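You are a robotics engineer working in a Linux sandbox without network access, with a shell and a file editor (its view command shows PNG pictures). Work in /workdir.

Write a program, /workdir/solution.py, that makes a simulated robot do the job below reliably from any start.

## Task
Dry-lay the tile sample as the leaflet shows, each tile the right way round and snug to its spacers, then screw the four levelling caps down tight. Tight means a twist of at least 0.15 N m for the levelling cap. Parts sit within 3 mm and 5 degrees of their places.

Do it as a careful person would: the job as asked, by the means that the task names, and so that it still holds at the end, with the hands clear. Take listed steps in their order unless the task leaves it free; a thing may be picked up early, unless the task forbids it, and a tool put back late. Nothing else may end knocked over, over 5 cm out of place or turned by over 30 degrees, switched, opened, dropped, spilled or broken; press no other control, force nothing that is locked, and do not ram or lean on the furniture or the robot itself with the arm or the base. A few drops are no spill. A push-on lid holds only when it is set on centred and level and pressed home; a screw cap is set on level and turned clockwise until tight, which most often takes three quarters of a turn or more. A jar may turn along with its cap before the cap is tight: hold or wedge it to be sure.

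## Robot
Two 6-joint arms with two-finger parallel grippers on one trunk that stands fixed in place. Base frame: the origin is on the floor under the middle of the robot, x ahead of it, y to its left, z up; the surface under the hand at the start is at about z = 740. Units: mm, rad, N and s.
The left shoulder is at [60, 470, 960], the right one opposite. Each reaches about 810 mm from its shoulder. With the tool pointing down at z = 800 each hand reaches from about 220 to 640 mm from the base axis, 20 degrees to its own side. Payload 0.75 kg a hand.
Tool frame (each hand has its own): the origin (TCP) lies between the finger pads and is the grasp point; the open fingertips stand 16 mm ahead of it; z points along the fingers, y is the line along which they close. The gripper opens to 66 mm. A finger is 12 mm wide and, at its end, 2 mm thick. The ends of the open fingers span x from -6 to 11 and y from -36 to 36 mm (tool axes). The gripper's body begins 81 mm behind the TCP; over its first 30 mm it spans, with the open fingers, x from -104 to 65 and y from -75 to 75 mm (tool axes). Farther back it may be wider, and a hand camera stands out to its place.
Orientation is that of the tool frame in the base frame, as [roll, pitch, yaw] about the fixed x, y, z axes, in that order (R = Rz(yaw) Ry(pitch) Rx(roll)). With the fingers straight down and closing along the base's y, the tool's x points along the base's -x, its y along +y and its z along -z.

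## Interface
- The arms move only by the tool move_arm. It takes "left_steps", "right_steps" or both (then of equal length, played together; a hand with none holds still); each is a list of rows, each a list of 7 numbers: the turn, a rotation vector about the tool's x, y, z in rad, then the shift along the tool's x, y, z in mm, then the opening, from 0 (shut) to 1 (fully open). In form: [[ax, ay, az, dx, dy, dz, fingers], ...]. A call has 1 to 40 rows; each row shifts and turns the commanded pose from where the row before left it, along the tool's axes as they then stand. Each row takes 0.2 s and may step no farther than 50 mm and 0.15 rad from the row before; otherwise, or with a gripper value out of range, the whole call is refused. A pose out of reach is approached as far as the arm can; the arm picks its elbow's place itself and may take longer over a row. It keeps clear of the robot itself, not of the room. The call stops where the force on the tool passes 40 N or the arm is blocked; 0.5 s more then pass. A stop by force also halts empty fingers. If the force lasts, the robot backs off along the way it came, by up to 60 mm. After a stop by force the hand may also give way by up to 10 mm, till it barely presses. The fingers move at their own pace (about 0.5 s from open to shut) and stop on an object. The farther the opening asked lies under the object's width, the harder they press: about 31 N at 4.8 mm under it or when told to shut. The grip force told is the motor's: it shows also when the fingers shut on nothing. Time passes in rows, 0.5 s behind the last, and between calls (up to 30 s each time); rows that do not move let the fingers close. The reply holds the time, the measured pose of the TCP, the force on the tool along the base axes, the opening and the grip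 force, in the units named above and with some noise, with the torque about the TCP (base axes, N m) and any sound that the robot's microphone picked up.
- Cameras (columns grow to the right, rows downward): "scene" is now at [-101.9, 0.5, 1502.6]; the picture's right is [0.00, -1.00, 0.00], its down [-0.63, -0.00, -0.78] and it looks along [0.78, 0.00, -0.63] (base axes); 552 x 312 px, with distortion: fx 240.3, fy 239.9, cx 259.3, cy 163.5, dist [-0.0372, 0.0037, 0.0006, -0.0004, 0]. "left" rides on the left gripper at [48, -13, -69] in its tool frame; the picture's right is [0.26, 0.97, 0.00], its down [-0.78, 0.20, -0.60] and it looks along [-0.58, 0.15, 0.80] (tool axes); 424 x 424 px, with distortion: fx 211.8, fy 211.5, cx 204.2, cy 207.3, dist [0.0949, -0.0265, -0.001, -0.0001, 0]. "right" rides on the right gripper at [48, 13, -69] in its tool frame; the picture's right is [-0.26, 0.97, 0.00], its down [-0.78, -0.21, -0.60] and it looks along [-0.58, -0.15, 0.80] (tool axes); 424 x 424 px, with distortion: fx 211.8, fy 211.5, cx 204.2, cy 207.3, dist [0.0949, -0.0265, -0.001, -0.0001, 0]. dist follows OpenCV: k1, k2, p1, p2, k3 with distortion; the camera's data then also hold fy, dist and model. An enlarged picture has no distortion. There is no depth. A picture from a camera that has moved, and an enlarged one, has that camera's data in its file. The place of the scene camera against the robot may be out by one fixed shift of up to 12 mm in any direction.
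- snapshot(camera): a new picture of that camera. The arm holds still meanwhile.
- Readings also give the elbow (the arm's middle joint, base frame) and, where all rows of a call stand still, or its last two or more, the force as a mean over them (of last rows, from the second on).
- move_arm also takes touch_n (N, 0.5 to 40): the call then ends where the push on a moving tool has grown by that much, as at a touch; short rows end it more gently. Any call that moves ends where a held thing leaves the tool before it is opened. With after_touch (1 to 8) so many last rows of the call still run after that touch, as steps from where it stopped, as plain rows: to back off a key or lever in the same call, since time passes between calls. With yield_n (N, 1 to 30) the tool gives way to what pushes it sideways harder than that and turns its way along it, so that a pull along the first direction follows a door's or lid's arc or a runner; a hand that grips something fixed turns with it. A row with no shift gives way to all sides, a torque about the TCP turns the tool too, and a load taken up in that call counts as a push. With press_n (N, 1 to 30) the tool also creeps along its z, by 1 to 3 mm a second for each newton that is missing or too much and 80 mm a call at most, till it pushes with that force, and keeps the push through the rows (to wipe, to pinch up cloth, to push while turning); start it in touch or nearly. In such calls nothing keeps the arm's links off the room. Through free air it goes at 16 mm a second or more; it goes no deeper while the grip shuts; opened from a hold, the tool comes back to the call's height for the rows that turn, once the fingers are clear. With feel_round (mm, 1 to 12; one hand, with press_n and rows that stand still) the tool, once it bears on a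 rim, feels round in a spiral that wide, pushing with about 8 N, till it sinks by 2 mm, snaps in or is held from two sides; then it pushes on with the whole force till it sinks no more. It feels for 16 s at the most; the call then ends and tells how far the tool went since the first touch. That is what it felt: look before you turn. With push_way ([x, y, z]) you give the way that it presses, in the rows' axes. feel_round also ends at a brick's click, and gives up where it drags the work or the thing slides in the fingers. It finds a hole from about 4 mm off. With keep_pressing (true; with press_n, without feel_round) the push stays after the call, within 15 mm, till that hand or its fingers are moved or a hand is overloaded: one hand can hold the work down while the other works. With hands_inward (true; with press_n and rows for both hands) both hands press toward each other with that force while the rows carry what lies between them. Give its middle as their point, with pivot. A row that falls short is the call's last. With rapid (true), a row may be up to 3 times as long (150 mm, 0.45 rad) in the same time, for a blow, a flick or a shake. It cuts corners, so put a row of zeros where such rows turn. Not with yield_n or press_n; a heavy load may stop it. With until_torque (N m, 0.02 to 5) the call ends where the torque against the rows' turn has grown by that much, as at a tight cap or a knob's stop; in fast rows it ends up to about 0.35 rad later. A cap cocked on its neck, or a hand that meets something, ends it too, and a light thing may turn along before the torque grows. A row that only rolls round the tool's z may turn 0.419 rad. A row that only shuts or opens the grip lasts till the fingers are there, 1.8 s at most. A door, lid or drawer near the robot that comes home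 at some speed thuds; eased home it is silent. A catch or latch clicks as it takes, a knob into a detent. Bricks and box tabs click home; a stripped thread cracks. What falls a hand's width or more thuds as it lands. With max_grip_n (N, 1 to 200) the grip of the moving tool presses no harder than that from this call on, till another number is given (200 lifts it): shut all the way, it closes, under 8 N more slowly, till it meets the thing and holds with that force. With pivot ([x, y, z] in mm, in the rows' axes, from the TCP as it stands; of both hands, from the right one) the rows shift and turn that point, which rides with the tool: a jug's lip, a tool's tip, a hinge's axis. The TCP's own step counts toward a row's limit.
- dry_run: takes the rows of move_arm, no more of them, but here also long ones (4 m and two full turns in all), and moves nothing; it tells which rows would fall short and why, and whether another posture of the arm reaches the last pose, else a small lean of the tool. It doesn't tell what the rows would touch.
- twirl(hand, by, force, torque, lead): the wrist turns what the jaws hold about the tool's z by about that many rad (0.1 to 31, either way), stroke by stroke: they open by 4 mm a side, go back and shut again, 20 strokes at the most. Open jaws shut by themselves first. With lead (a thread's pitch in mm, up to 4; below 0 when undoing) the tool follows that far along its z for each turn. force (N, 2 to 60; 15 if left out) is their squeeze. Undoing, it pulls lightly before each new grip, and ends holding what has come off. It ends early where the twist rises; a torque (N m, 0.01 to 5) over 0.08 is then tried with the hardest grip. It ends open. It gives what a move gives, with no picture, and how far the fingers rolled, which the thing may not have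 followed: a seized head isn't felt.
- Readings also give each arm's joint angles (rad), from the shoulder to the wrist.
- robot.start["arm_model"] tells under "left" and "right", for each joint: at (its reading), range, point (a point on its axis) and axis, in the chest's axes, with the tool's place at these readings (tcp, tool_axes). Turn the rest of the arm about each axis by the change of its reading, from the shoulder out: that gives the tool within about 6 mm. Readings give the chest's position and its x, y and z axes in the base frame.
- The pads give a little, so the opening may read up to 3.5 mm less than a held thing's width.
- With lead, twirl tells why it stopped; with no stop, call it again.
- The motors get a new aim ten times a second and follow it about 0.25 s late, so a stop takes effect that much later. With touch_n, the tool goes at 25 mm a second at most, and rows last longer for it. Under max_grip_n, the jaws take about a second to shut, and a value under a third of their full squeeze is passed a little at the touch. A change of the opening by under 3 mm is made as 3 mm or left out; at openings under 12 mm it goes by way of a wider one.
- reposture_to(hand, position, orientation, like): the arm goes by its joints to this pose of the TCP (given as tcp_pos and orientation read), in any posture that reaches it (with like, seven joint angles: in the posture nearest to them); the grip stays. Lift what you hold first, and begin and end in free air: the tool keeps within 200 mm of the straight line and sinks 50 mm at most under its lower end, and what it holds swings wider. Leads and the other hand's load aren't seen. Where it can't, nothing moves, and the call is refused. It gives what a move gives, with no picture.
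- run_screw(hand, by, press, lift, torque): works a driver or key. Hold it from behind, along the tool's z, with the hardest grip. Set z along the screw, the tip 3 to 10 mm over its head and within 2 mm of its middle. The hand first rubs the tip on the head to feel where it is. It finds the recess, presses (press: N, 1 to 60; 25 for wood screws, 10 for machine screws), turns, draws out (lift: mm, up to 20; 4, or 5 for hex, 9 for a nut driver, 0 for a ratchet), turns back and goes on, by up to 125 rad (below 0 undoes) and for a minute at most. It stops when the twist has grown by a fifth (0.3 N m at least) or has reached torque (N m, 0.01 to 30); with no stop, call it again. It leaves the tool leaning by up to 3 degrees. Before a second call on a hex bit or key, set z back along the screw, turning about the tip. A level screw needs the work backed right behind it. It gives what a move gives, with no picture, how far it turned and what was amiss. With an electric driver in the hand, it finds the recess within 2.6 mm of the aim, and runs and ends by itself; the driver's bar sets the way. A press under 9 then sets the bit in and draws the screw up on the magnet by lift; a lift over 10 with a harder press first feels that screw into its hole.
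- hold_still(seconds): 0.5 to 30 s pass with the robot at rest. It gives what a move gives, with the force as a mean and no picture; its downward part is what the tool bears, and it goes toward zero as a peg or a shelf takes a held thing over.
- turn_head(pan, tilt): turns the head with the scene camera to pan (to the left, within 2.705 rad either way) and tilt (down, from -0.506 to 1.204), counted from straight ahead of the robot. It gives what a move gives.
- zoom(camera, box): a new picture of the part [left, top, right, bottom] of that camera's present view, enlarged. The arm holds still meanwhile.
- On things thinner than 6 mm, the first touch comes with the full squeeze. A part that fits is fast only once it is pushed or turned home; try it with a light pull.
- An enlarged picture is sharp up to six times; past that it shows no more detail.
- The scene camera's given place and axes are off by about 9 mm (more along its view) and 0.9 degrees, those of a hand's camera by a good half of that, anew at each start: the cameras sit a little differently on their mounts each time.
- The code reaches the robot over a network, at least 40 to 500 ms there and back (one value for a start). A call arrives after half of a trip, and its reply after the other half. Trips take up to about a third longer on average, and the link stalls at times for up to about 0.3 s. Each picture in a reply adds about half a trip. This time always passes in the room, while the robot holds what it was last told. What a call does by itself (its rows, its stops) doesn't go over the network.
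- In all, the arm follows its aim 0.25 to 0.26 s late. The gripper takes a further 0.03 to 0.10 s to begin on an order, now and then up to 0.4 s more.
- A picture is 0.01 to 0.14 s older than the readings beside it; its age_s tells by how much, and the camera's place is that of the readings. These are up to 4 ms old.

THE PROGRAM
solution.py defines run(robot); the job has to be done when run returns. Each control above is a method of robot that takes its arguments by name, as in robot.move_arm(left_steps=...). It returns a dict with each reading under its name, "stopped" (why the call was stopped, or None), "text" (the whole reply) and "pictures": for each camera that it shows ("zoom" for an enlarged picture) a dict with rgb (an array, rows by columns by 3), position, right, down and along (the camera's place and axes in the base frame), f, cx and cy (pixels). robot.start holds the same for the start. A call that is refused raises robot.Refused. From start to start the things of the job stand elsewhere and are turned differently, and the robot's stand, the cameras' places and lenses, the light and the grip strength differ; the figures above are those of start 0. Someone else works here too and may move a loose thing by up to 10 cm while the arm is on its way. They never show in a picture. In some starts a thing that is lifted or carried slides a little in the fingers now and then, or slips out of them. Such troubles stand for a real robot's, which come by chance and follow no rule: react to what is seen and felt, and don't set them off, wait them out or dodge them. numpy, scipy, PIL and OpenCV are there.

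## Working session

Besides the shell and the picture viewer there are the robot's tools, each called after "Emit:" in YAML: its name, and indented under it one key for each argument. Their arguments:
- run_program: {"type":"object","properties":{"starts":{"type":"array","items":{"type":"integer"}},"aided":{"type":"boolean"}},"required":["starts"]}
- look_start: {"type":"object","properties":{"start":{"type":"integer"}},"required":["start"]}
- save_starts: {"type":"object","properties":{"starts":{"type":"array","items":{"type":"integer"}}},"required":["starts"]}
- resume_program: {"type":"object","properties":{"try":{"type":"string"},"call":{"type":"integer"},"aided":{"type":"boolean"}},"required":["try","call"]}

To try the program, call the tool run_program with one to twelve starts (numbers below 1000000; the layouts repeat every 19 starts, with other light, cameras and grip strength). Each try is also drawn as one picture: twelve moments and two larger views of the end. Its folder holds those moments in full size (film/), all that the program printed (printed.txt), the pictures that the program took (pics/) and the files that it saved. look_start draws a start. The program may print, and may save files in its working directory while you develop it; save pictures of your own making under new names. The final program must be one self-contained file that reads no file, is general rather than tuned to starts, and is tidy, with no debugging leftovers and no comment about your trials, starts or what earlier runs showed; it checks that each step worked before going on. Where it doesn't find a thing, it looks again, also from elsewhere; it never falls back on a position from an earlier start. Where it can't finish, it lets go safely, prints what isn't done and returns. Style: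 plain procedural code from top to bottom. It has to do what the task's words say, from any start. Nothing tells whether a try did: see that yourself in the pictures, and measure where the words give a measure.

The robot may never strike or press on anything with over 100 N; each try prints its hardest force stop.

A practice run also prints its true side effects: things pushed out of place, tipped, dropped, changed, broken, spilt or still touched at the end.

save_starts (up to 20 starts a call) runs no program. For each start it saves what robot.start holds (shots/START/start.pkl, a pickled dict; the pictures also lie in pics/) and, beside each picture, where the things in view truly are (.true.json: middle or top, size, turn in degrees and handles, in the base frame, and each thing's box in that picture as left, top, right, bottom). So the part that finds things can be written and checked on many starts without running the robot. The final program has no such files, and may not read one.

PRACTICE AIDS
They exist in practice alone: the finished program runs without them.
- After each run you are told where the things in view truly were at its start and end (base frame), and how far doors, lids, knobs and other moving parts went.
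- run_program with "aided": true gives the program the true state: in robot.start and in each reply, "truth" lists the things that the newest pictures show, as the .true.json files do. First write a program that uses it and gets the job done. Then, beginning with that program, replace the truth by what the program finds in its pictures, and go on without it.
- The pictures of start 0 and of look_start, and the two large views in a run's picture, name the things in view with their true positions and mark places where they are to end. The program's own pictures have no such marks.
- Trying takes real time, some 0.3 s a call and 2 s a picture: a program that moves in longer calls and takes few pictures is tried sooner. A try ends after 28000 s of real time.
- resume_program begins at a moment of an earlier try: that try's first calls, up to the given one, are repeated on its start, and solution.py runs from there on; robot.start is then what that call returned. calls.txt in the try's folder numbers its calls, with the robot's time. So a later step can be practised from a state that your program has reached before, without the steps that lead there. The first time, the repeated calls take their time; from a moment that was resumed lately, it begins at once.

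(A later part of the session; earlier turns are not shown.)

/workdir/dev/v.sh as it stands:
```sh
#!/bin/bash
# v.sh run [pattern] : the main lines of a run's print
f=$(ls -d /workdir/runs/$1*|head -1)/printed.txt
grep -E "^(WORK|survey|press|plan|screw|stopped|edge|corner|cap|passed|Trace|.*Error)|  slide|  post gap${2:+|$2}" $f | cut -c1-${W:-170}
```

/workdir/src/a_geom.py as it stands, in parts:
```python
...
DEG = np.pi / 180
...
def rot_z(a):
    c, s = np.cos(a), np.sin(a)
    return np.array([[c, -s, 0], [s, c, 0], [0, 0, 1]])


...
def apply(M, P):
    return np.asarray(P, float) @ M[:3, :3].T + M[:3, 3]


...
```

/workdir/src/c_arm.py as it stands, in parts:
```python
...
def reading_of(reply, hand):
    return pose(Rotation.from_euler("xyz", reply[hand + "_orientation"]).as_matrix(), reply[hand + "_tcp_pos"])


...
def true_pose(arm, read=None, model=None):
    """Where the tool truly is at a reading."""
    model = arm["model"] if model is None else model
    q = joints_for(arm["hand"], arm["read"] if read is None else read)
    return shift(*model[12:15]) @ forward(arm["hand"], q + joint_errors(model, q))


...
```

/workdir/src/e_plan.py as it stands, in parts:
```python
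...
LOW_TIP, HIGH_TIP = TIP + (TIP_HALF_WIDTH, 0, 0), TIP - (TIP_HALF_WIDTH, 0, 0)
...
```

Emit:
resume_program:
  try: "025_start0"
  call: 850
  aided: true

```text
start 0: the program ran to its end; ended at 1741 s after 241 calls; force stops 0; side effects: none; picture: runs/026_start0/film.png
truly, at the start (base frame, mm): edge tile middle [435.0, 218.0, 748.0], turned 168.0 degrees; corner tile middle [401.0, 310.0, 748.0], turned 108.0 degrees; edge tile middle [408.0, -304.0, 748.0], turned 94.0 degrees; corner tile middle [421.0, -198.0, 748.0], turned 124.0 degrees; edge tile middle [672.0, 394.0, 748.0], turned -53.0 degrees; corner tile middle [533.0, 260.0, 748.0], turned -163.0 degrees; edge tile middle [546.0, -146.0, 748.0], turned 166.0 degrees; corner tile middle [488.0, -306.0, 748.0], turned 93.0 degrees; levelling cap middle [700.0, 286.0, 754.0], turned -130.0 degrees; levelling cap middle [625.0, 209.0, 754.0], turned 114.0 degrees; levelling cap middle [558.0, -285.0, 754.0], turned 114.0 degrees; levelling cap middle [657.0, -233.0, 754.0], turned -34.0 degrees
truly, at the end (base frame, mm): edge tile middle [601.0, 19.0, 760.0], turned -91.0 degrees; corner tile middle [398.0, 368.0, 748.0], turned 108.0 degrees; edge tile middle [463.0, 23.0, 760.0], turned 95.0 degrees; corner tile middle [432.0, -195.0, 748.0], turned 114.0 degrees; edge tile middle [539.0, 81.0, 760.0], turned 2.0 degrees; corner tile middle [479.0, 86.0, 760.0], turned 91.0 degrees; edge tile middle [540.0, -41.0, 760.0], turned 180.0 degrees; corner tile middle [602.0, -41.0, 760.0], turned -88.0 degrees; levelling cap middle [700.0, 286.0, 754.0], turned -130.0 degrees; levelling cap middle [625.0, 209.0, 754.0], turned 114.0 degrees; levelling cap middle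 [558.0, -285.0, 754.0], turned 114.0 degrees; levelling cap middle [657.0, -233.0, 754.0], turned -34.0 degrees
```

```bash
cd /workdir && dev/v.sh 026 | head -60; head -3 runs/026_start0/calls.txt; sed -n '848,856p' runs/026_start0/calls.txt
```

```text
survey EEEEKKKKCCCC min share 0.99 e0(0.3 -0.4 -0.6) e1(0.7 0.9 1.9) e3(8.2 -0.4 4.8) c1(-0.3 -0.2 0.3) c3(-0.0 -0.1 -0.4)
WORK ('edge', 3) 1
press plan right ([(30, 10, 50, 0, 0)], 0) cost 1.8
  slide edge 3 [ 7.96 -0.18  4.7 ] slip [0.35 1.65 0.18] rim 8 room 10 t 1405 [6.46 3.47 2.5 ]
  slide edge 3 [7.48 0.82 5.03] slip [ 1.56 -0.06  2.26] rim 9 room 11 t 1409 [5.98 3.66 2.5 ]
  slide edge 3 [5.2  2.91 4.17] slip [ 2.54 -0.95  3.61] rim 8 room 2 t 1412 [-2.5   0.   -1.25]
  slide edge 3 [2.79 0.97 2.64] slip [8.8  0.25 7.8 ] rim 0 room 5 t 1428 [ 8.    0.   -0.79]
survey EEEEKKKKCCCC min share 0.99 e0(0.3 -0.4 -0.6) e1(0.7 0.9 1.9) e3(1.9 1.5 3.2) c1(-0.3 -0.2 0.3) c3(-0.3 1.6 1.8)
WORK ('edge', 3) 2
press plan right ([(30, 10, 50, 0, 0)], 0) cost 2.3
  slide edge 3 [2.21 1.57 3.32] slip [0.55 1.14 0.09] rim 8 room 10 t 1457 [ 8.  0. -1.]
  slide edge 3 [ 9.34 -1.08 -0.62] slip [-0.92  2.73 -2.74] rim 6 room 3 t 1459 [-2.5   0.    0.19]
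  slide edge 3 [0.2  0.96 0.79] slip [ 0.74  1.85 -2.14] rim 7 room 3 t 1469 [-2.5   0.   -0.24]
  slide edge 3 [-0.09  0.36 -0.07] slip [ 3.78  2.04 -1.67] rim 7 room 2 t 1490 snug
survey EEEEKKKKCCCC min share 0.99 e0(0.3 -0.4 -0.6) e1(0.7 0.9 1.9) e3(-0.3 0.3 -0.1) c1(-0.3 -0.2 0.3) c3(-0.3 1.6 1.8)
WORK ('edge', 2) 1
plan edge 2 cost 12.1 of 7.7 right arrives [ 414.63 -273.66]
press plan right ([(30, -10, 50, 0, 0)], 0) cost 1.9
  slide edge 2 [24.12  2.43 -2.48] slip [-0.53 -0.03  0.31] rim 10 room 18 t 1554 [16.25  3.5  -2.5 ]
  slide edge 2 [16.66  3.1  -2.36] slip [-0.94  0.05  0.11] rim 10 room 12 t 1564 [ 8.17  0.78 -2.5 ]
  slide edge 2 [ 9.29  1.07 -2.75] slip [-0.62  0.08  0.01] rim 10 room 13 t 1568 [ 7.79 -2.42 -2.5 ]
  slide edge 2 [ 8.8   0.19 -2.92] slip [ 0.71  2.8  -0.45] rim 8 room 13 t 1571 [ 7.3  -2.52 -2.5 ]
  slide edge 2 [ 8.27 -0.96 -3.  ] slip [ 1.48  4.04 -0.82] rim 6 room 4 t 1573 [-2.5  0.   0.9]
  slide edge 2 [0.96 0.94 3.09] slip [5.46 5.74 0.98] rim 4 room 11 t 1582 [ 8.    0.   -0.93]
  slide edge 2 [4.78 0.63 2.11] slip [2.31 5.99 3.49] rim 3 room 5 t 1587 [-2.5   0.   -0.63]
  slide edge 2 [1.44 1.68 4.66] slip [5.71 8.51 8.09] rim 0 room 11 t 1596 [ 8.   0.  -1.4]
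survey EEEEKKKKCCCC min share 0.99 e0(0.3 -0.4 -0.6) e1(0.7 0.9 1.9) e2(1.8 1.8 4.4) e3(-0.3 0.3 -0.1) c1(-0.3 -0.2 0.3) c3(-0.3 1.6 1.8)
WORK ('edge', 2) 2
press plan right ([(30, 0, 50, 0, 0)], 0) cost 0.3
  slide edge 2 [1.8  1.39 4.32] slip [ 0.71 -0.49  0.41] rim 10 room 10 t 1626 [ 8.   0.  -1.3]
  slide edge 2 [8.53 2.3  4.23] slip [-0.57 -1.44  1.54] rim 9 room 4 t 1627 [-2.5   0.   -1.27]
  slide edge 2 [3.18 2.07 5.83] slip [3.74 1.92 7.42] rim 7 room 9 t 1640 [ 8.    0.   -1.75]
  slide edge 2 [10.52  2.56  5.28] slip [3.6  2.56 8.7 ] rim 6 room 4 t 1642 [-2.5   0.   -1.58]
  slide edge 2 [ 4.45  2.83 10.83] slip [ 8.72  7.27 19.97] rim 2 room 13 t 1654 [18.45  2.83  9.13]
survey EEEEKKKKCCCC min share 0.99 e0(0.3 -0.4 -0.6) e1(0.7 0.9 1.9) e2(4.6 3.0 10.8) e3(-0.3 0.3 -0.1) c1(-0.3 -0.2 0.3) c3(-0.3 1.6 1.8)
WORK ('edge', 2) 3
press plan right ([(35, 0, 50, 0, 0)], 0) cost 1.7
  slide edge 2 [ 4.64  2.66 10.73] slip [ 0.47 -0.17  0.25] rim 9 room 19 t 1684 [18.64  2.66  9.01]
  slide edge 2 [19.35  2.36  9.93] slip [0.08 0.47 1.1 ] rim 8 room 33 t 1689 [29.  -3.5  2.5]
  slide edge 2 [29.65  1.76  7.72] slip [0.88 2.61 6.39] rim 5 room 23 t 1700 [16.47 -2.97  3.02]
  slide edge 2 [18.32 -5.34  6.47] slip [1.84 2.96 9.37] rim 4 room 34 t 1709 [29.  -3.5  2.5]
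  slide edge 2 [30.09 -1.99  4.67] slip [ 2.16  3.79 11.12] rim 3 room 22 t 1716 [16.16 -3.38  2.67]
  slide edge 2 [16.21 -3.16  4.9 ] slip [ 2.86  4.22 12.92] rim 2 room 34 t 1724 [29.  -3.5  2.5]
survey EEEEKKKKCCCC min share 0.99 e0(0.3 -0.4 -0.6) e1(0.7 0.9 1.9) e2(15.6 -3.3 5.1) e3(-0.3 0.3 -0.1) c1(5.2 -0.0 0.6) c3(-0.3 1.6 1.8)
1 3.7 s move_arm
2 7.6 s move_arm
3 9.1 s turn_head
848 1384.6 s zoom
849 1385.5 s zoom
850 1387.2 s zoom
851 1388.7 s hold_still
852 1389.0 s zoom
853 1390.0 s zoom
854 1391.7 s zoom
855 1400.0 s move_arm
856 1400.3 s snapshot
```

View /workdir/runs/026_start0/film.png

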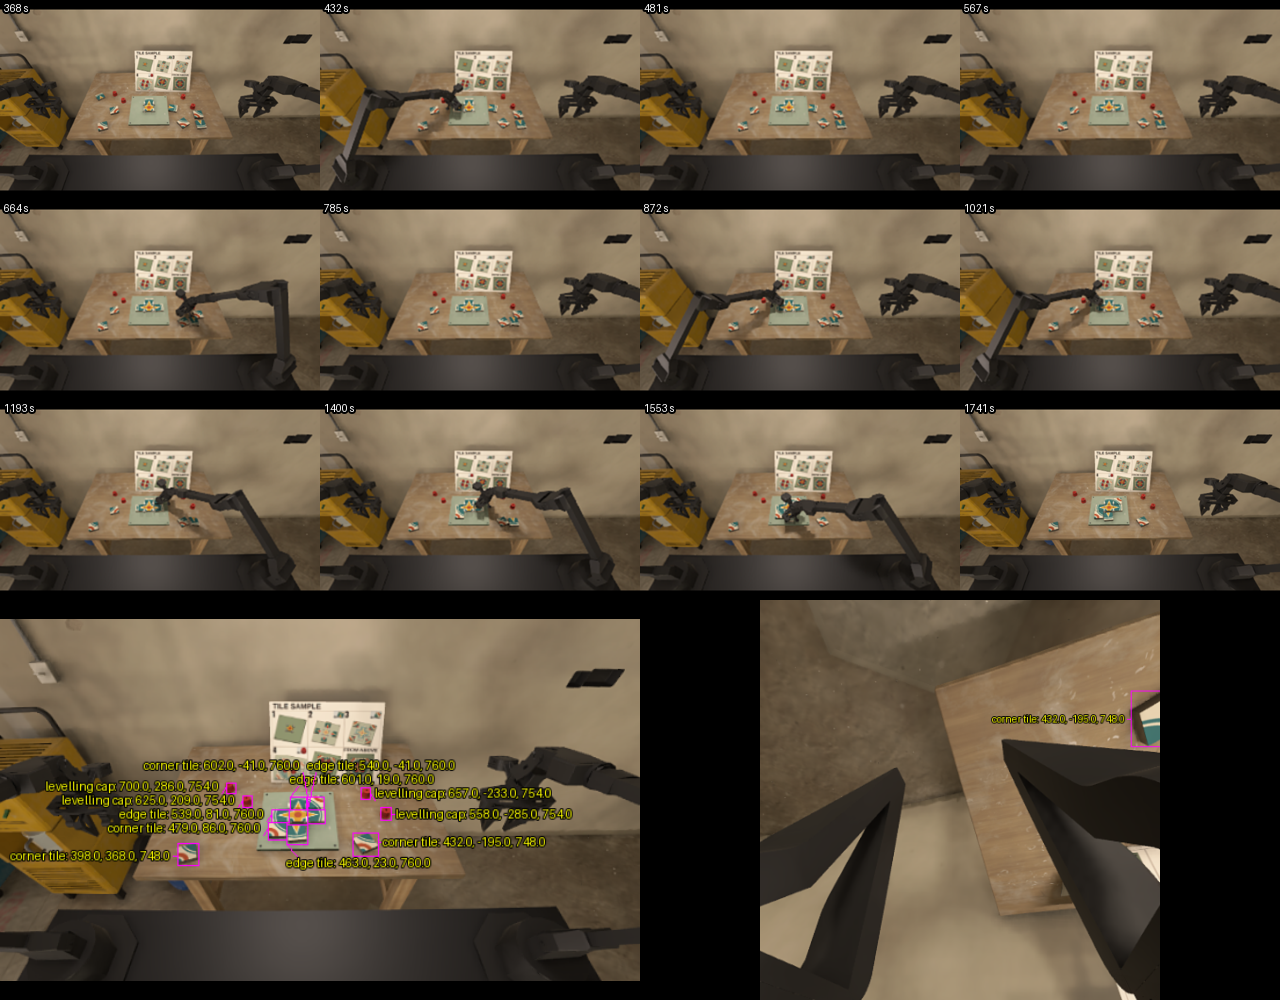

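```bash
cd /workdir && grep -E "  slide|     at" runs/025_start0/printed.txt | awk '/slide edge 2 \[24.77/{f=1} f{print} /slide edge 2 \[2.46/{exit}' | cut -c1-120
```

```text
  slide edge 2 [24.77  2.54 -2.69] slip [-0.09  0.61  0.28] rim 10 room 18 t 630 [16.36  3.5  -2.5 ]
     at [24.79  2.44 -2.69] pull 0.8 fr 4.6 F [-4.18  4.59 15.9 ] M 3
     at [24.69  2.43 -2.61] pull 2.3 fr 5.1 F [-8.34  5.63 17.1 ] M 6
     at [23.91  2.34 -2.36] pull 3.5 fr 5.6 F [-7.61  5.18 17.8 ] M 3
     at [18.75  3.34 -2.49] pull 3.1 fr 5.4 F [-9.29  5.72 16.8 ] M -9
     at [18.48  3.33 -2.46] pull 3.8 fr 5.6 F [-13.35   5.64  17.1 ] M -0
     at [14.49  3.83 -2.35] pull 3.1 fr 5.4 F [-5.67  6.73 15.2 ] M -2
  slide edge 2 [14.96  4.07 -2.93] slip [-0.19  0.58 -0.15] rim 10 room 12 t 638 [ 8.44  0.48 -2.5 ]
     at [10.62  2.31 -2.87] pull 1.3 fr 4.5 F [-15.56   2.16  16.1 ] M 8
     at [ 9.11  1.27 -2.72] pull 1.5 fr 4.5 F [-16.63   2.18  18.3 ] M 19
     at [ 8.87  0.97 -2.71] pull 2.1 fr 4.5 F [-16.82   2.41  18.2 ] M 11
  slide edge 2 [ 8.83  0.66 -2.55] slip [-0.18  0.41 -0.16] rim 10 room 12 t 643 [ 7.33 -2.32 -2.5 ]
     at [ 7.79 -1.02 -2.68] pull 2.1 fr 3.8 F [-17.02  -0.47  19.1 ] M 2
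     at [ 7.17 -1.95 -2.74] pull 2.2 fr 3.8 F [-18.45  -0.62  18.5 ] M 9
  slide edge 2 [ 8.36 -0.19 -2.84] slip [ 0.97  1.66 -0.42] rim 9 room 4 t 646 [-2.5   0.    0.85]
     at [ 7.42 -0.79 -1.89] pull 2.4 fr 3.3 F [-11.49   3.98  17.4 ] M 47
     at [ 6.83 -0.57 -0.7 ] pull 3.4 fr 3.6 F [-10.13   4.84  19.  ] M 47
     at [ 2.12 -0.84  0.35] pull 2.5 fr 3.6 F [-1.81  3.71 14.6 ] M 25
     at [ 1.68 -0.52  1.12] pull 3.0 fr 3.9 F [-13.05   5.09  18.  ] M 25
     at [ 0.65 -0.34  1.54] pull 4.1 fr 4.2 F [-12.77   5.05  19.7 ] M -13
     at [-2.31 -0.57  1.37] pull 3.8 fr 4.3 F [-14.22   5.76  18.6 ] M -35
  slide edge 2 [0.12 0.35 2.32] slip [3.74 2.81 0.55] rim 7 room 10 t 654 [ 8.   0.  -0.7]
     at [4.86 2.37 1.95] pull 6.6 fr 3.5 F [14.88 -4.34  8.6 ] M -53
     at [5.13 1.69 0.22] pull 6.8 fr 3.8 F [12.64 -4.8   6.4 ] M -104
     at [ 7.28  1.12 -0.57] pull 7.1 fr 4.1 F [12.39 -5.81  8.  ] M -44
  slide edge 2 [3.57 0.79 1.7 ] slip [-0.05  2.88  2.86] rim 7 room 7 t 658 [-2.5   0.   -0.51]
     at [-0.87 -1.48  1.1 ] pull 4.6 fr 3.3 F [-16.14   2.19  15.2 ] M -50
     at [-1.7  -1.39  0.49] pull 4.1 fr 3.5 F [-10.55   3.77  16.8 ] M -74
  slide edge 2 [1.77 0.58 2.73] slip [3.24 4.53 5.12] rim 5 room 11 t 662 [ 8.    0.   -0.82]
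     at [8.15 2.64 2.02] pull 7.1 fr 3.0 F [15.39 -2.53  8.7 ] M -76
  slide edge 2 [6.36 1.63 3.1 ] slip [1.45 3.89 6.34] rim 5 room 6 t 663 [-2.5   0.   -0.93]
     at [ 2.96 -1.62  2.6 ] pull 4.6 fr 3.0 F [-16.22   0.36  16.3 ] M -61
     at [ 1.76 -1.63  1.92] pull 3.9 fr 3.4 F [-12.8    2.95  17.4 ] M -103
     at [ 0.82 -2.05  0.79] pull 3.6 fr 3.9 F [-14.2   3.2  18.1] M -103
     at [ 0.1  -2.15  0.32] pull 3.6 fr 4.4 F [-14.08   3.82  17.6 ] M -75
     at [-0.44 -2.    0.32] pull 3.5 fr 4.9 F [-10.7    3.52  18.  ] M -56
     at [-0.86 -2.    0.38] pull 3.1 fr 5.3 F [-10.59   4.93  17.9 ] M -57
     at [-1.25 -1.92  0.32] pull 2.5 fr 5.6 F [-4.28  5.68 16.3 ] M -60
     at [-1.79 -1.75  0.19] pull 1.8 fr 5.9 F [-1.61  4.53 14.3 ] M -58
  slide edge 2 [2.46 2.46 5.74] slip [ 4.93  7.81 11.91] rim 0 room 11 t 674 [ 8.    0.   -1.72]
```

```bash
cd /workdir && cat dev/lg.py; python3 - <<'E'
import pickle
L=pickle.load(open('runs/025_start0/log.pkl','rb'))
print(len(L)); print({k:v for k,v in L[200][2].items() if k!='text'}); print(L[200][2]['text'][:900])
E
```

```text
import sys,glob,pickle
exec("".join(open(f).read() for f in sorted(glob.glob('src/[a-h]_*.py'))))
np.set_printoptions(precision=2, suppress=True, linewidth=220)
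run,t0,t1=sys.argv[1],float(sys.argv[2]),float(sys.argv[3])
L=pickle.load(open(glob.glob(f'runs/{run}*/log.pkl')[0],'rb'))
for hand,aim,r in L:
    if t0<=r['clock']<=t1:
        q=joints_for(hand,reading_of(r,hand)); c=joints_for(hand,aim)
        print("%.1f"%r['clock'],hand[0],"q",q/DEG,"lead",(c-q)/DEG,"tip",apply(reading_of(r,hand),LOW_TIP).round(1),"F",r[hand+'_force'],r['stopped'] and 'STOP' or '')
509
{'stopped': None, 'clock': 763.8, 'left_tcp_pos': [320.9, 483.9, 962.4], 'left_orientation': [3.103, -0.039, 3.079], 'left_force': [-0.5, -0.4, -0.4], 'left_ft_torque': [-0.01, 0.02, 0.01], 'left_grip_width': 50.3, 'left_finger_force': 0.0, 'left_joint angles': [-0.021, -0.241, 0.0, 2.164, -0.045, 1.253, -0.072], 'left_elbow': [45.9, 469.9, 1266.0], 'right_tcp_pos': [458.0, 26.1, 784.6], 'right_orientation': [3.108, 0.585, -2.335], 'right_force': [-8.0, -0.5, 17.2], 'right_ft_torque': [-0.07, 0.11, -0.08], 'right_grip_width': 50.0, 'right_finger_force': 0.0, 'right_joint angles': [0.901, 0.878, 0.0, 1.236, -0.045, 0.445, 0.119], 'right_elbow': [227.0, -258.9, 1105.9], "right joints allow a turn about the tool's z of": [2.967, -3.142], 'chest position': [-0.7, 0.1, 960.1], 'chest axes': [[1.0, 0.0, 0.0004], [0.0, 1.0, 0.0], [-0.0004, 0.0, 1.0]], 'head pan, tilt': [0.0, 0.82]}
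clock: 763.8
left_tcp_pos: [320.9, 483.9, 962.4]
left_orientation: [3.103, -0.039, 3.079]
left_force: [-0.5, -0.4, -0.4]
left_ft_torque: [-0.01, 0.02, 0.01]
left_grip_width: 50.3
left_finger_force: 0.0
left_joint angles: [-0.021, -0.241, 0.0, 2.164, -0.045, 1.253, -0.072]
left_elbow: [45.9, 469.9, 1266.0]
right_tcp_pos: [458.0, 26.1, 784.6]
right_orientation: [3.108, 0.585, -2.335]
right_force: [-8.0, -0.5, 17.2]
right_ft_torque: [-0.07, 0.11, -0.08]
right_grip_width: 50.0
right_finger_force: 0.0
right_joint angles: [0.901, 0.878, 0.0, 1.236, -0.045, 0.445, 0.119]
right_elbow: [227.0, -258.9, 1105.9]
right joints allow a turn about the tool's z of: [2.967, -3.142]
chest position: [-0.7, 0.1, 960.1]
chest axes: [[1.0, 0.0, 0.0004], [0.0, 1.0, 0.0], [-0.0004, 0.0, 1.0]]
head pan, tilt: [0.0, 0.82]
```

```bash
cd /workdir && grep -E "  slide|     at|stopped" runs/025_start0/printed.txt | awk '/slide corner 0 \[ 6.9 /{f=1} f{print} /stopped/{exit}' | cut -c1-120; python3 - <<'E'
import pickle,numpy as np
exec("".join(open(f).read() for f in ['src/a_geom.py']))
L=pickle.load(open('runs/025_start0/log.pkl','rb'))
for i,(h,aim,r) in enumerate(L):
    if r['stopped']:
        for h,aim,r in L[i-3:i+1]: print(r['clock'], np.round(aim[:3,3]-r[h+'_tcp_pos'],1), round(norm(aim[:3,3]-r[h+'_tcp_pos']),1), r[h+'_force'])
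d=[norm(aim[:3,3]-r[h+'_tcp_pos']) for h,aim,r in L if not r['stopped'] and r[h+'_force'][2]>8]
print(np.sort(d)[-12:])
E
```

```text
  slide corner 0 [ 6.9   7.29 -0.51] slip [ 1.92 -0.65 -1.09] rim 9 room 3 t 856 [-2.32 -2.42  0.  ]
     at [-1.31  3.27 -1.2 ] pull 6.0 fr 3.5 F [13.67  5.1   6.9 ] M 5
     at [-0.88  1.23 -0.15] pull 7.5 fr 3.7 F [6.6 3.7 5.6] M 52
     at [-0.92  0.98  0.29] pull 8.5 fr 4.1 F [8.4  4.81 5.6 ] M 7
     at [-2.27 -1.32  0.38] pull 9.1 fr 4.3 F [5.12 5.01 5.4 ] M -14
     at [-2.98 -2.36  0.33] pull 9.7 fr 4.2 F [3.2 5.7 4.3] M -19
  slide corner 0 [-0.42  1.65 -0.77] slip [ 4.39  3.2  -2.08] rim 6 room 0 t 863 [-1.1 -3.1  0. ]
     at [ 1.86  0.25 -0.06] pull 7.9 fr 3.9 F [-16.5    2.51  15.9 ] M 23
     at [2.24 0.33 0.68] pull 6.8 fr 4.5 F [-4.05  6.08 14.4 ] M 3
     at [1.9  0.57 0.87] pull 6.6 fr 5.3 F [-9.11  6.67 13.9 ] M -31
     at [1.83 0.55 1.08] pull 6.4 fr 6.0 F [-10.77   7.55  15.2 ] M -40
     at [1.79 0.63 1.17] pull 6.3 fr 6.8 F [-4.77  8.54 14.7 ] M -50
     at [1.76 0.77 1.  ] pull 6.2 fr 7.5 F [-3.27  8.54 14.8 ] M -54
     at [1.91 0.8  0.99] pull 6.0 fr 8.3 F [-4.61 11.67 16.  ] M -46
     at [1.8  0.78 0.93] pull 5.9 fr 9.0 F [-10.05  10.59  14.4 ] M -46
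     at [1.88 0.88 1.03] pull 5.7 fr 9.8 F [-14.44  12.8   16.8 ] M -43
     at [1.83 0.96 1.02] pull 5.6 fr 10.5 F [-13.    12.38  17.  ] M -47
     at [1.76 0.96 0.93] pull 5.6 fr 11.2 F [-6.98 12.51 15.6 ] M -47
     at [1.82 0.88 0.85] pull 5.4 fr 12.0 F [-6.38 13.71 15.3 ] M -43
     at [1.84 0.99 0.76] pull 5.3 fr 12.7 F [-5.94 15.79 17.1 ] M -39
  slide corner 0 [ 1.47  0.4  -0.85] slip [ 4.28  3.46 -3.69] rim 5 room 0 t 880 [-3.01 -1.25  0.  ]
     at [-3.67  1.96 -0.31] pull 5.6 fr 5.3 F [16.17  6.78  7.  ] M 25
  slide corner 0 [-1.1   1.81  0.46] slip [ 6.62  2.79 -2.95] rim 5 room 0 t 882 [-1.77 -3.1   0.  ]
     at [-0.88  1.68  0.6 ] pull 6.4 fr 4.9 F [-9.82  5.26 16.2 ] M -13
     at [-0.73  1.55  0.42] pull 7.9 fr 5.4 F [-22.94   6.43  18.4 ] M -30
     at [-0.53  1.56  0.53] pull 9.4 fr 6.0 F [-23.36   6.99  17.1 ] M -21
     at [0.42 0.89 0.44] pull 9.7 fr 6.6 F [-16.42   8.07  16.4 ] M -27
     at [1.22 0.4  0.55] pull 9.3 fr 7.3 F [-24.39   8.72  16.6 ] M -22
     at [1.39 0.43 0.68] pull 8.8 fr 8.1 F [-8.55 10.59 16.1 ] M -26
     at [1.46 0.44 0.85] pull 8.3 fr 8.9 F [-13.61  12.17  17.  ] M -31
     at [1.32 0.51 0.78] pull 8.0 fr 9.6 F [-15.17  11.75  14.6 ] M -39
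     at [1.29 0.7  0.71] pull 7.8 fr 10.4 F [-8.47 10.65 14.7 ] M -36
     at [1.43 0.72 0.78] pull 7.4 fr 11.2 F [-6.94 14.79 16.4 ] M -33
     at [1.34 0.83 0.75] pull 7.1 fr 11.9 F [-8.62 14.03 16.6 ] M -36
     at [1.38 0.94 0.81] pull 6.9 fr 12.7 F [-2.74 15.18 14.8 ] M -35
stopped left stopped in row 2 (left hand): the arm was blocked (hand on something outside); the commanded pose is now th
895.0 [-51.7 -55.5 -12.3] 76.9 [3.3, 16.0, 16.4]
896.2 [-55.8 -58.7 -13.2] 82.0 [1.5, 16.4, 16.6]
897.5 [-59.5 -62.  -13.6] 87.0 [6.9, 13.8, 14.8]
899.0 [-63.3 -63.8 -14.4] 91.0 [3.7, -2.8, 0.1]
[66.4792462  66.56841507 68.85693204 69.93921648 71.72640479 73.59481038
 76.85196508 78.13078223 82.02520334 82.86377374 87.04199859 88.14252022]
```

```bash
cd /workdir && cat > dev/pulls.py <<'E'
import re,sys,glob,numpy as np
num=r'-?\d+\.?\d*'
for run in sys.argv[1:]:
    L=open(glob.glob(f'runs/{run}*/printed.txt')[0]).read().split('\n')
    hand=None; cur=None; out=[]
    for l in L:
        if l.startswith('press plan'): hand=l.split()[2]; lean=re.findall(num,l)[0]
        if l.startswith('  slide'):
            v=re.findall(r'\[([^\]]*)\]',l); 
            if len(v)<3: cur=None; continue
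            a=np.array(v[0].split(),float); g=np.array(v[2].split(),float); k=int(l.split()[2])
            cur=dict(kind=l.split()[1],k=k,hand=hand,lean=lean,a=a,g=g,rows=[]); out.append(cur)
        if l.startswith('     at') and cur is not None:
            cur['rows'].append([float(x) for x in re.findall(num,l)])
    for c in out:
        d=c['g'][:2]-c['a'][:2]
        if np.hypot(*c['g'][:2])<4 or len(c['rows'])<2 or np.hypot(*d)<7: continue
        th=c['k']*np.pi/2; R=np.array([[np.cos(th),-np.sin(th)],[np.sin(th),np.cos(th)]])
        p=np.array([540,20])+R@(np.array([61,0 if c['kind']=='edge' else 61])+c['a'][:2]); r=p-np.array([60,470 if c['hand']=='left' else -470]); dist=np.hypot(*r); r/=dist
        u=R@d/np.hypot(*d); rows=np.array(c['rows']); t=np.array([-r[1],r[0]])
        e=R@(rows[-1,:2]-c['g'][:2])
        print("%s %-5s %s%d lean %s d %3.0f ur %5.2f ut %5.2f n %2d pull %5.1f..%5.1f fr %.1f  Fr %5.1f Ft %5.1f N %4.1f  err r %4.1f t %4.1f"%(run,c['hand'],c['kind'][0],c['k'],c['lean'],dist,u@r,u@t,len(rows),rows[0,3],rows[-1,3],rows[-1,4],*rows[1:,5:8].mean(0),e@r,e@t))
E
python3 dev/pulls.py 025 026 | sort -k9,9n
```

```text
026 right e2 lean 35 d 637 ur -0.75 ut  0.66 n  5 pull   4.5..  6.1 fr 5.3  Fr  12.3 Ft  -4.5 N  9.4  err r -1.3 t  0.3
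026 right e2 lean 35 d 640 ur -0.65 ut  0.76 n  4 pull   3.0..  6.7 fr 4.3  Fr  11.0 Ft  -5.1 N  8.5  err r -0.5 t  1.7
025 right e2 lean 30 d 644 ur -0.62 ut  0.79 n  3 pull   6.6..  7.1 fr 4.1  Fr  12.5 Ft  -5.3 N  7.2  err r -0.4 t -1.3
026 right e2 lean 30 d 643 ur -0.54 ut  0.84 n  3 pull   3.6..  5.2 fr 4.2  Fr  15.0 Ft  -4.6 N  8.4  err r -0.7 t -0.6
025 left  c0 lean 42 d 670 ur -0.17 ut -0.99 n  5 pull   8.9..  9.9 fr 3.0  Fr   6.1 Ft   5.1 N  4.5  err r  0.7 t -4.3
025 left  c0 lean 42 d 672 ur -0.16 ut -0.99 n  7 pull   3.0..  9.3 fr 3.7  Fr   8.4 Ft   4.8 N  6.0  err r -0.3 t  0.8
025 left  c0 lean 42 d 669 ur -0.15 ut -0.99 n  2 pull   5.4..  8.4 fr 3.3  Fr   1.9 Ft   4.1 N  7.0  err r -3.4 t -3.7
026 right e2 lean 35 d 630 ur -0.14 ut  0.99 n  8 pull   6.3..  0.5 fr 4.9  Fr   0.6 Ft  -5.2 N 14.5  err r -0.3 t -0.5
025 right c3 lean 42 d 691 ur  0.01 ut  1.00 n  6 pull   5.2..  5.4 fr 6.6  Fr  -1.2 Ft  -7.0 N 15.9  err r -0.1 t  9.5
025 right c3 lean 42 d 689 ur  0.11 ut  0.99 n  7 pull   4.9..  5.6 fr 6.8  Fr  -4.9 Ft  -6.9 N 16.6  err r -0.3 t -0.4
025 right c3 lean 42 d 687 ur  0.12 ut -0.99 n  6 pull   1.6..  4.6 fr 5.5  Fr  -2.4 Ft   7.0 N 16.6  err r -0.0 t -9.5
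025 right c3 lean 42 d 690 ur  0.12 ut -0.99 n  4 pull   5.6..  5.0 fr 5.9  Fr  -5.7 Ft   7.4 N 17.1  err r -0.3 t -8.3
025 left  c0 lean 42 d 669 ur  0.17 ut  0.99 n  9 pull   6.9..  2.4 fr 6.0  Fr   1.9 Ft  -6.1 N 15.8  err r -1.6 t  4.0
025 right e2 lean 35 d 637 ur  0.28 ut -0.96 n  5 pull   2.4..  2.9 fr 5.7  Fr  -8.6 Ft   7.4 N 17.7  err r  0.3 t -3.4
025 left  e1 lean 30 d 602 ur  0.37 ut -0.93 n  5 pull   0.7..  1.8 fr 5.4  Fr  -8.1 Ft   6.7 N 16.9  err r  0.3 t -2.7
026 right e2 lean 30 d 627 ur  0.52 ut -0.85 n  7 pull   0.8..  3.1 fr 5.9  Fr  -8.6 Ft   5.9 N 16.8  err r  0.2 t  0.8
025 right e2 lean 30 d 627 ur  0.54 ut -0.84 n  6 pull   0.8..  3.1 fr 5.4  Fr  -8.9 Ft   5.8 N 16.8  err r  0.9 t -1.7
025 right e3 lean 30 d 626 ur  0.54 ut -0.84 n  4 pull   0.7..  1.9 fr 4.9  Fr  -8.7 Ft   5.8 N 17.7  err r  0.6 t -1.7
025 left  c0 lean 39 d 652 ur  0.56 ut -0.83 n  6 pull   1.4..  4.0 fr 5.0  Fr  -9.6 Ft   4.6 N 15.5  err r -2.1 t -2.9
025 right c3 lean 42 d 675 ur  0.62 ut  0.78 n  6 pull   1.4..  3.5 fr 5.2  Fr -10.3 Ft  -4.9 N 16.7  err r -0.6 t  0.1
025 right e2 lean 35 d 630 ur  0.62 ut -0.79 n  7 pull   1.0..  2.0 fr 5.8  Fr -11.0 Ft   5.6 N 17.6  err r  0.5 t  1.0
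025 right c3 lean 42 d 683 ur  0.67 ut  0.74 n  7 pull   2.5..  3.9 fr 6.0  Fr -12.9 Ft  -5.1 N 17.1  err r  0.5 t -0.9
026 right e2 lean 35 d 627 ur  0.69 ut -0.72 n  6 pull   3.1..  2.2 fr 5.3  Fr -10.5 Ft   5.0 N 18.0  err r  1.1 t -1.0
025 left  e1 lean 30 d 606 ur  0.74 ut -0.68 n  6 pull   1.3..  1.6 fr 5.0  Fr -12.4 Ft   4.9 N 17.5  err r  1.5 t -0.1
025 right e3 lean 30 d 631 ur  0.77 ut  0.64 n  6 pull   2.1..  1.9 fr 5.5  Fr -11.1 Ft  -5.0 N 17.8  err r  0.3 t -0.9
025 left  c0 lean 39 d 657 ur  0.81 ut -0.58 n  7 pull   3.3..  3.0 fr 5.2  Fr -13.4 Ft   3.4 N 14.7  err r  0.2 t  1.1
026 right e2 lean 30 d 632 ur  0.82 ut -0.58 n  3 pull   1.4..  1.4 fr 4.9  Fr -14.9 Ft   3.8 N 18.5  err r -0.6 t  0.4
026 right e2 lean 35 d 624 ur  0.85 ut -0.53 n  7 pull   1.7..  1.5 fr 5.7  Fr -12.9 Ft   3.4 N 19.1  err r  0.4 t  1.3
025 right e2 lean 30 d 632 ur  0.93 ut -0.37 n  3 pull   1.3..  2.1 fr 4.5  Fr -16.7 Ft   2.3 N 18.2  err r -0.7 t  0.0
```

```bash
cd /workdir && cat > dev/roll.py <<'E'
import sys,glob,pickle
exec("".join(open(f).read() for f in sorted(glob.glob('src/[a-h]_*.py'))))
np.set_printoptions(precision=2, suppress=True, linewidth=220)
run,t0,t1=sys.argv[1],float(sys.argv[2]),float(sys.argv[3])
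d=glob.glob(f'runs/{run}*')[0]
L=pickle.load(open(d+'/log.pkl','rb')); job=pickle.load(open(sorted(glob.glob(d+'/cycle*.pkl'))[0],'rb'))
for hand,aim,r in L:
    if t0<=r['clock']<=t1:
        M=true_pose(job['arms'][hand],reading_of(r,hand))
        h=np.arctan2(-M[0,1],M[1,1]); F=np.array(r[hand+'_force']); T=np.array(r[hand+'_ft_torque'])*1000
        Tt=T-np.cross(M[:3,:3]@LOW_TIP,F); B=rot_z(h).T
        print("%.0f"%r['clock'],"roll %5.2f head %6.1f lean %.1f z %.1f"%(np.arcsin(M[2,1])/DEG,h/DEG,np.arccos(-M[2,2])/DEG,apply(M,LOW_TIP)[2]),"F",(B@F).round(1),"M",(B@Tt).round(0))
E
python3 dev/roll.py 026 1680 1726
```

```text
1680 roll  0.34 head   49.7 lean 35.0 z 777.8 F [-10.   -0.7   3. ] M [  33. -183.  -60.]
1682 roll  0.16 head   49.7 lean 35.1 z 769.1 F [-6.8 -0.2  4.4] M [ -3.  63. 100.]
1684 roll  0.50 head   49.5 lean 35.0 z 768.9 F [ 4.  -0.2 16.9] M [  53. -423. -199.]
1685 roll  0.70 head   49.4 lean 33.2 z 768.8 F [13.3 -3.9 13. ] M [-219.   50.  164.]
1687 roll  0.75 head   48.2 lean 34.3 z 768.6 F [11.5 -3.9  9. ] M [-365.  213.   35.]
1688 roll  0.75 head   47.5 lean 34.6 z 768.5 F [11.9 -5.5  7.6] M [-122.  232.   67.]
1689 roll  0.76 head   47.8 lean 34.6 z 768.7 F [10.2 -4.1  8.8] M [-155.  198.   56.]
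1691 roll  1.09 head   46.9 lean 34.8 z 768.9 F [ 7.6 -3.6  5.2] M [-274. -147.  116.]
1692 roll  1.18 head   45.2 lean 34.6 z 769.1 F [ 8.2 -4.6  6.8] M [-107.  -75.  107.]
1694 roll  1.59 head   43.5 lean 34.5 z 769.2 F [-5.4 -5.7  7.4] M [ -76. -242.   92.]
1695 roll  1.26 head   41.6 lean 34.6 z 768.9 F [-13.6  -6.5  19.4] M [-389. -227. -120.]
1696 roll  1.17 head   40.8 lean 34.8 z 769.0 F [-2.1 -5.7 17.8] M [-330. -132.   -6.]
1697 roll  1.01 head   40.6 lean 34.6 z 769.0 F [ 0.1 -5.5 16.2] M [-292. -356.  264.]
1699 roll  0.88 head   40.3 lean 34.6 z 769.0 F [15.3 -2.7 16.2] M [-143.  -31.  216.]
1700 roll  0.92 head   40.1 lean 34.2 z 769.0 F [ 7.8 -4.4 17.7] M [-182. -341.  175.]
1702 roll  0.95 head   39.7 lean 33.9 z 768.6 F [-12.6   1.1  19.5] M [-254.  -48. -144.]
1703 roll  1.04 head   39.0 lean 34.2 z 768.6 F [-14.1  -0.9  19.6] M [-274. -239.  -94.]
1704 roll  0.86 head   38.5 lean 34.2 z 768.5 F [-13.5   1.   19. ] M [-195. -217.    6.]
1706 roll  1.18 head   37.4 lean 34.0 z 768.4 F [-14.2  -0.2  19.4] M [-302. -186.  -85.]
1707 roll  1.08 head   36.5 lean 34.2 z 768.6 F [-12.7  -0.5  18.5] M [-166. -187.  -14.]
1708 roll  0.89 head   36.3 lean 34.3 z 768.6 F [-12.    1.5  18.7] M [-184.   -2.  -64.]
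1709 roll  0.80 head   36.0 lean 34.3 z 768.3 F [-13.6   0.1  19.2] M [ -46. -162.  -33.]
1711 roll  0.91 head   35.1 lean 33.2 z 768.7 F [14.3  2.3 11.3] M [-371.   35.  273.]
1712 roll  1.48 head   33.4 lean 33.8 z 768.9 F [14.1 -0.1 10. ] M [-325.  203.  136.]
1714 roll  1.49 head   32.4 lean 34.1 z 769.0 F [14.1  0.4  9.4] M [-309.  160.  166.]
1715 roll  1.50 head   32.3 lean 34.1 z 769.0 F [11.2 -1.4  9.1] M [-147.   14.  216.]
1716 roll  1.49 head   32.3 lean 34.1 z 769.2 F [13.   0.1  9.3] M [-297.  111.  126.]
1718 roll  1.76 head   32.3 lean 34.8 z 768.9 F [-13.6  -0.7  14.6] M [-240. -239. -167.]
1720 roll  1.75 head   31.4 lean 34.1 z 768.8 F [-10.8   0.5  17.4] M [-276. -199. -146.]
1721 roll  1.38 head   31.4 lean 34.0 z 768.7 F [-11.1   0.9  18.2] M [-262. -192.  -75.]
1722 roll  1.40 head   30.8 lean 33.8 z 768.7 F [-14.6  -0.   18.7] M [-321. -247. -106.]
1723 roll  1.47 head   30.7 lean 33.6 z 768.6 F [-14.3   0.   19. ] M [-306. -196. -206.]
1724 roll  1.13 head   30.9 lean 34.2 z 768.5 F [-7.2  3.8 16.7] M [-403.   35. -145.]
1726 roll  1.28 head   30.8 lean 34.1 z 768.7 F [-9.4 -2.3 12.5] M [-153. -104.  -92.]
```

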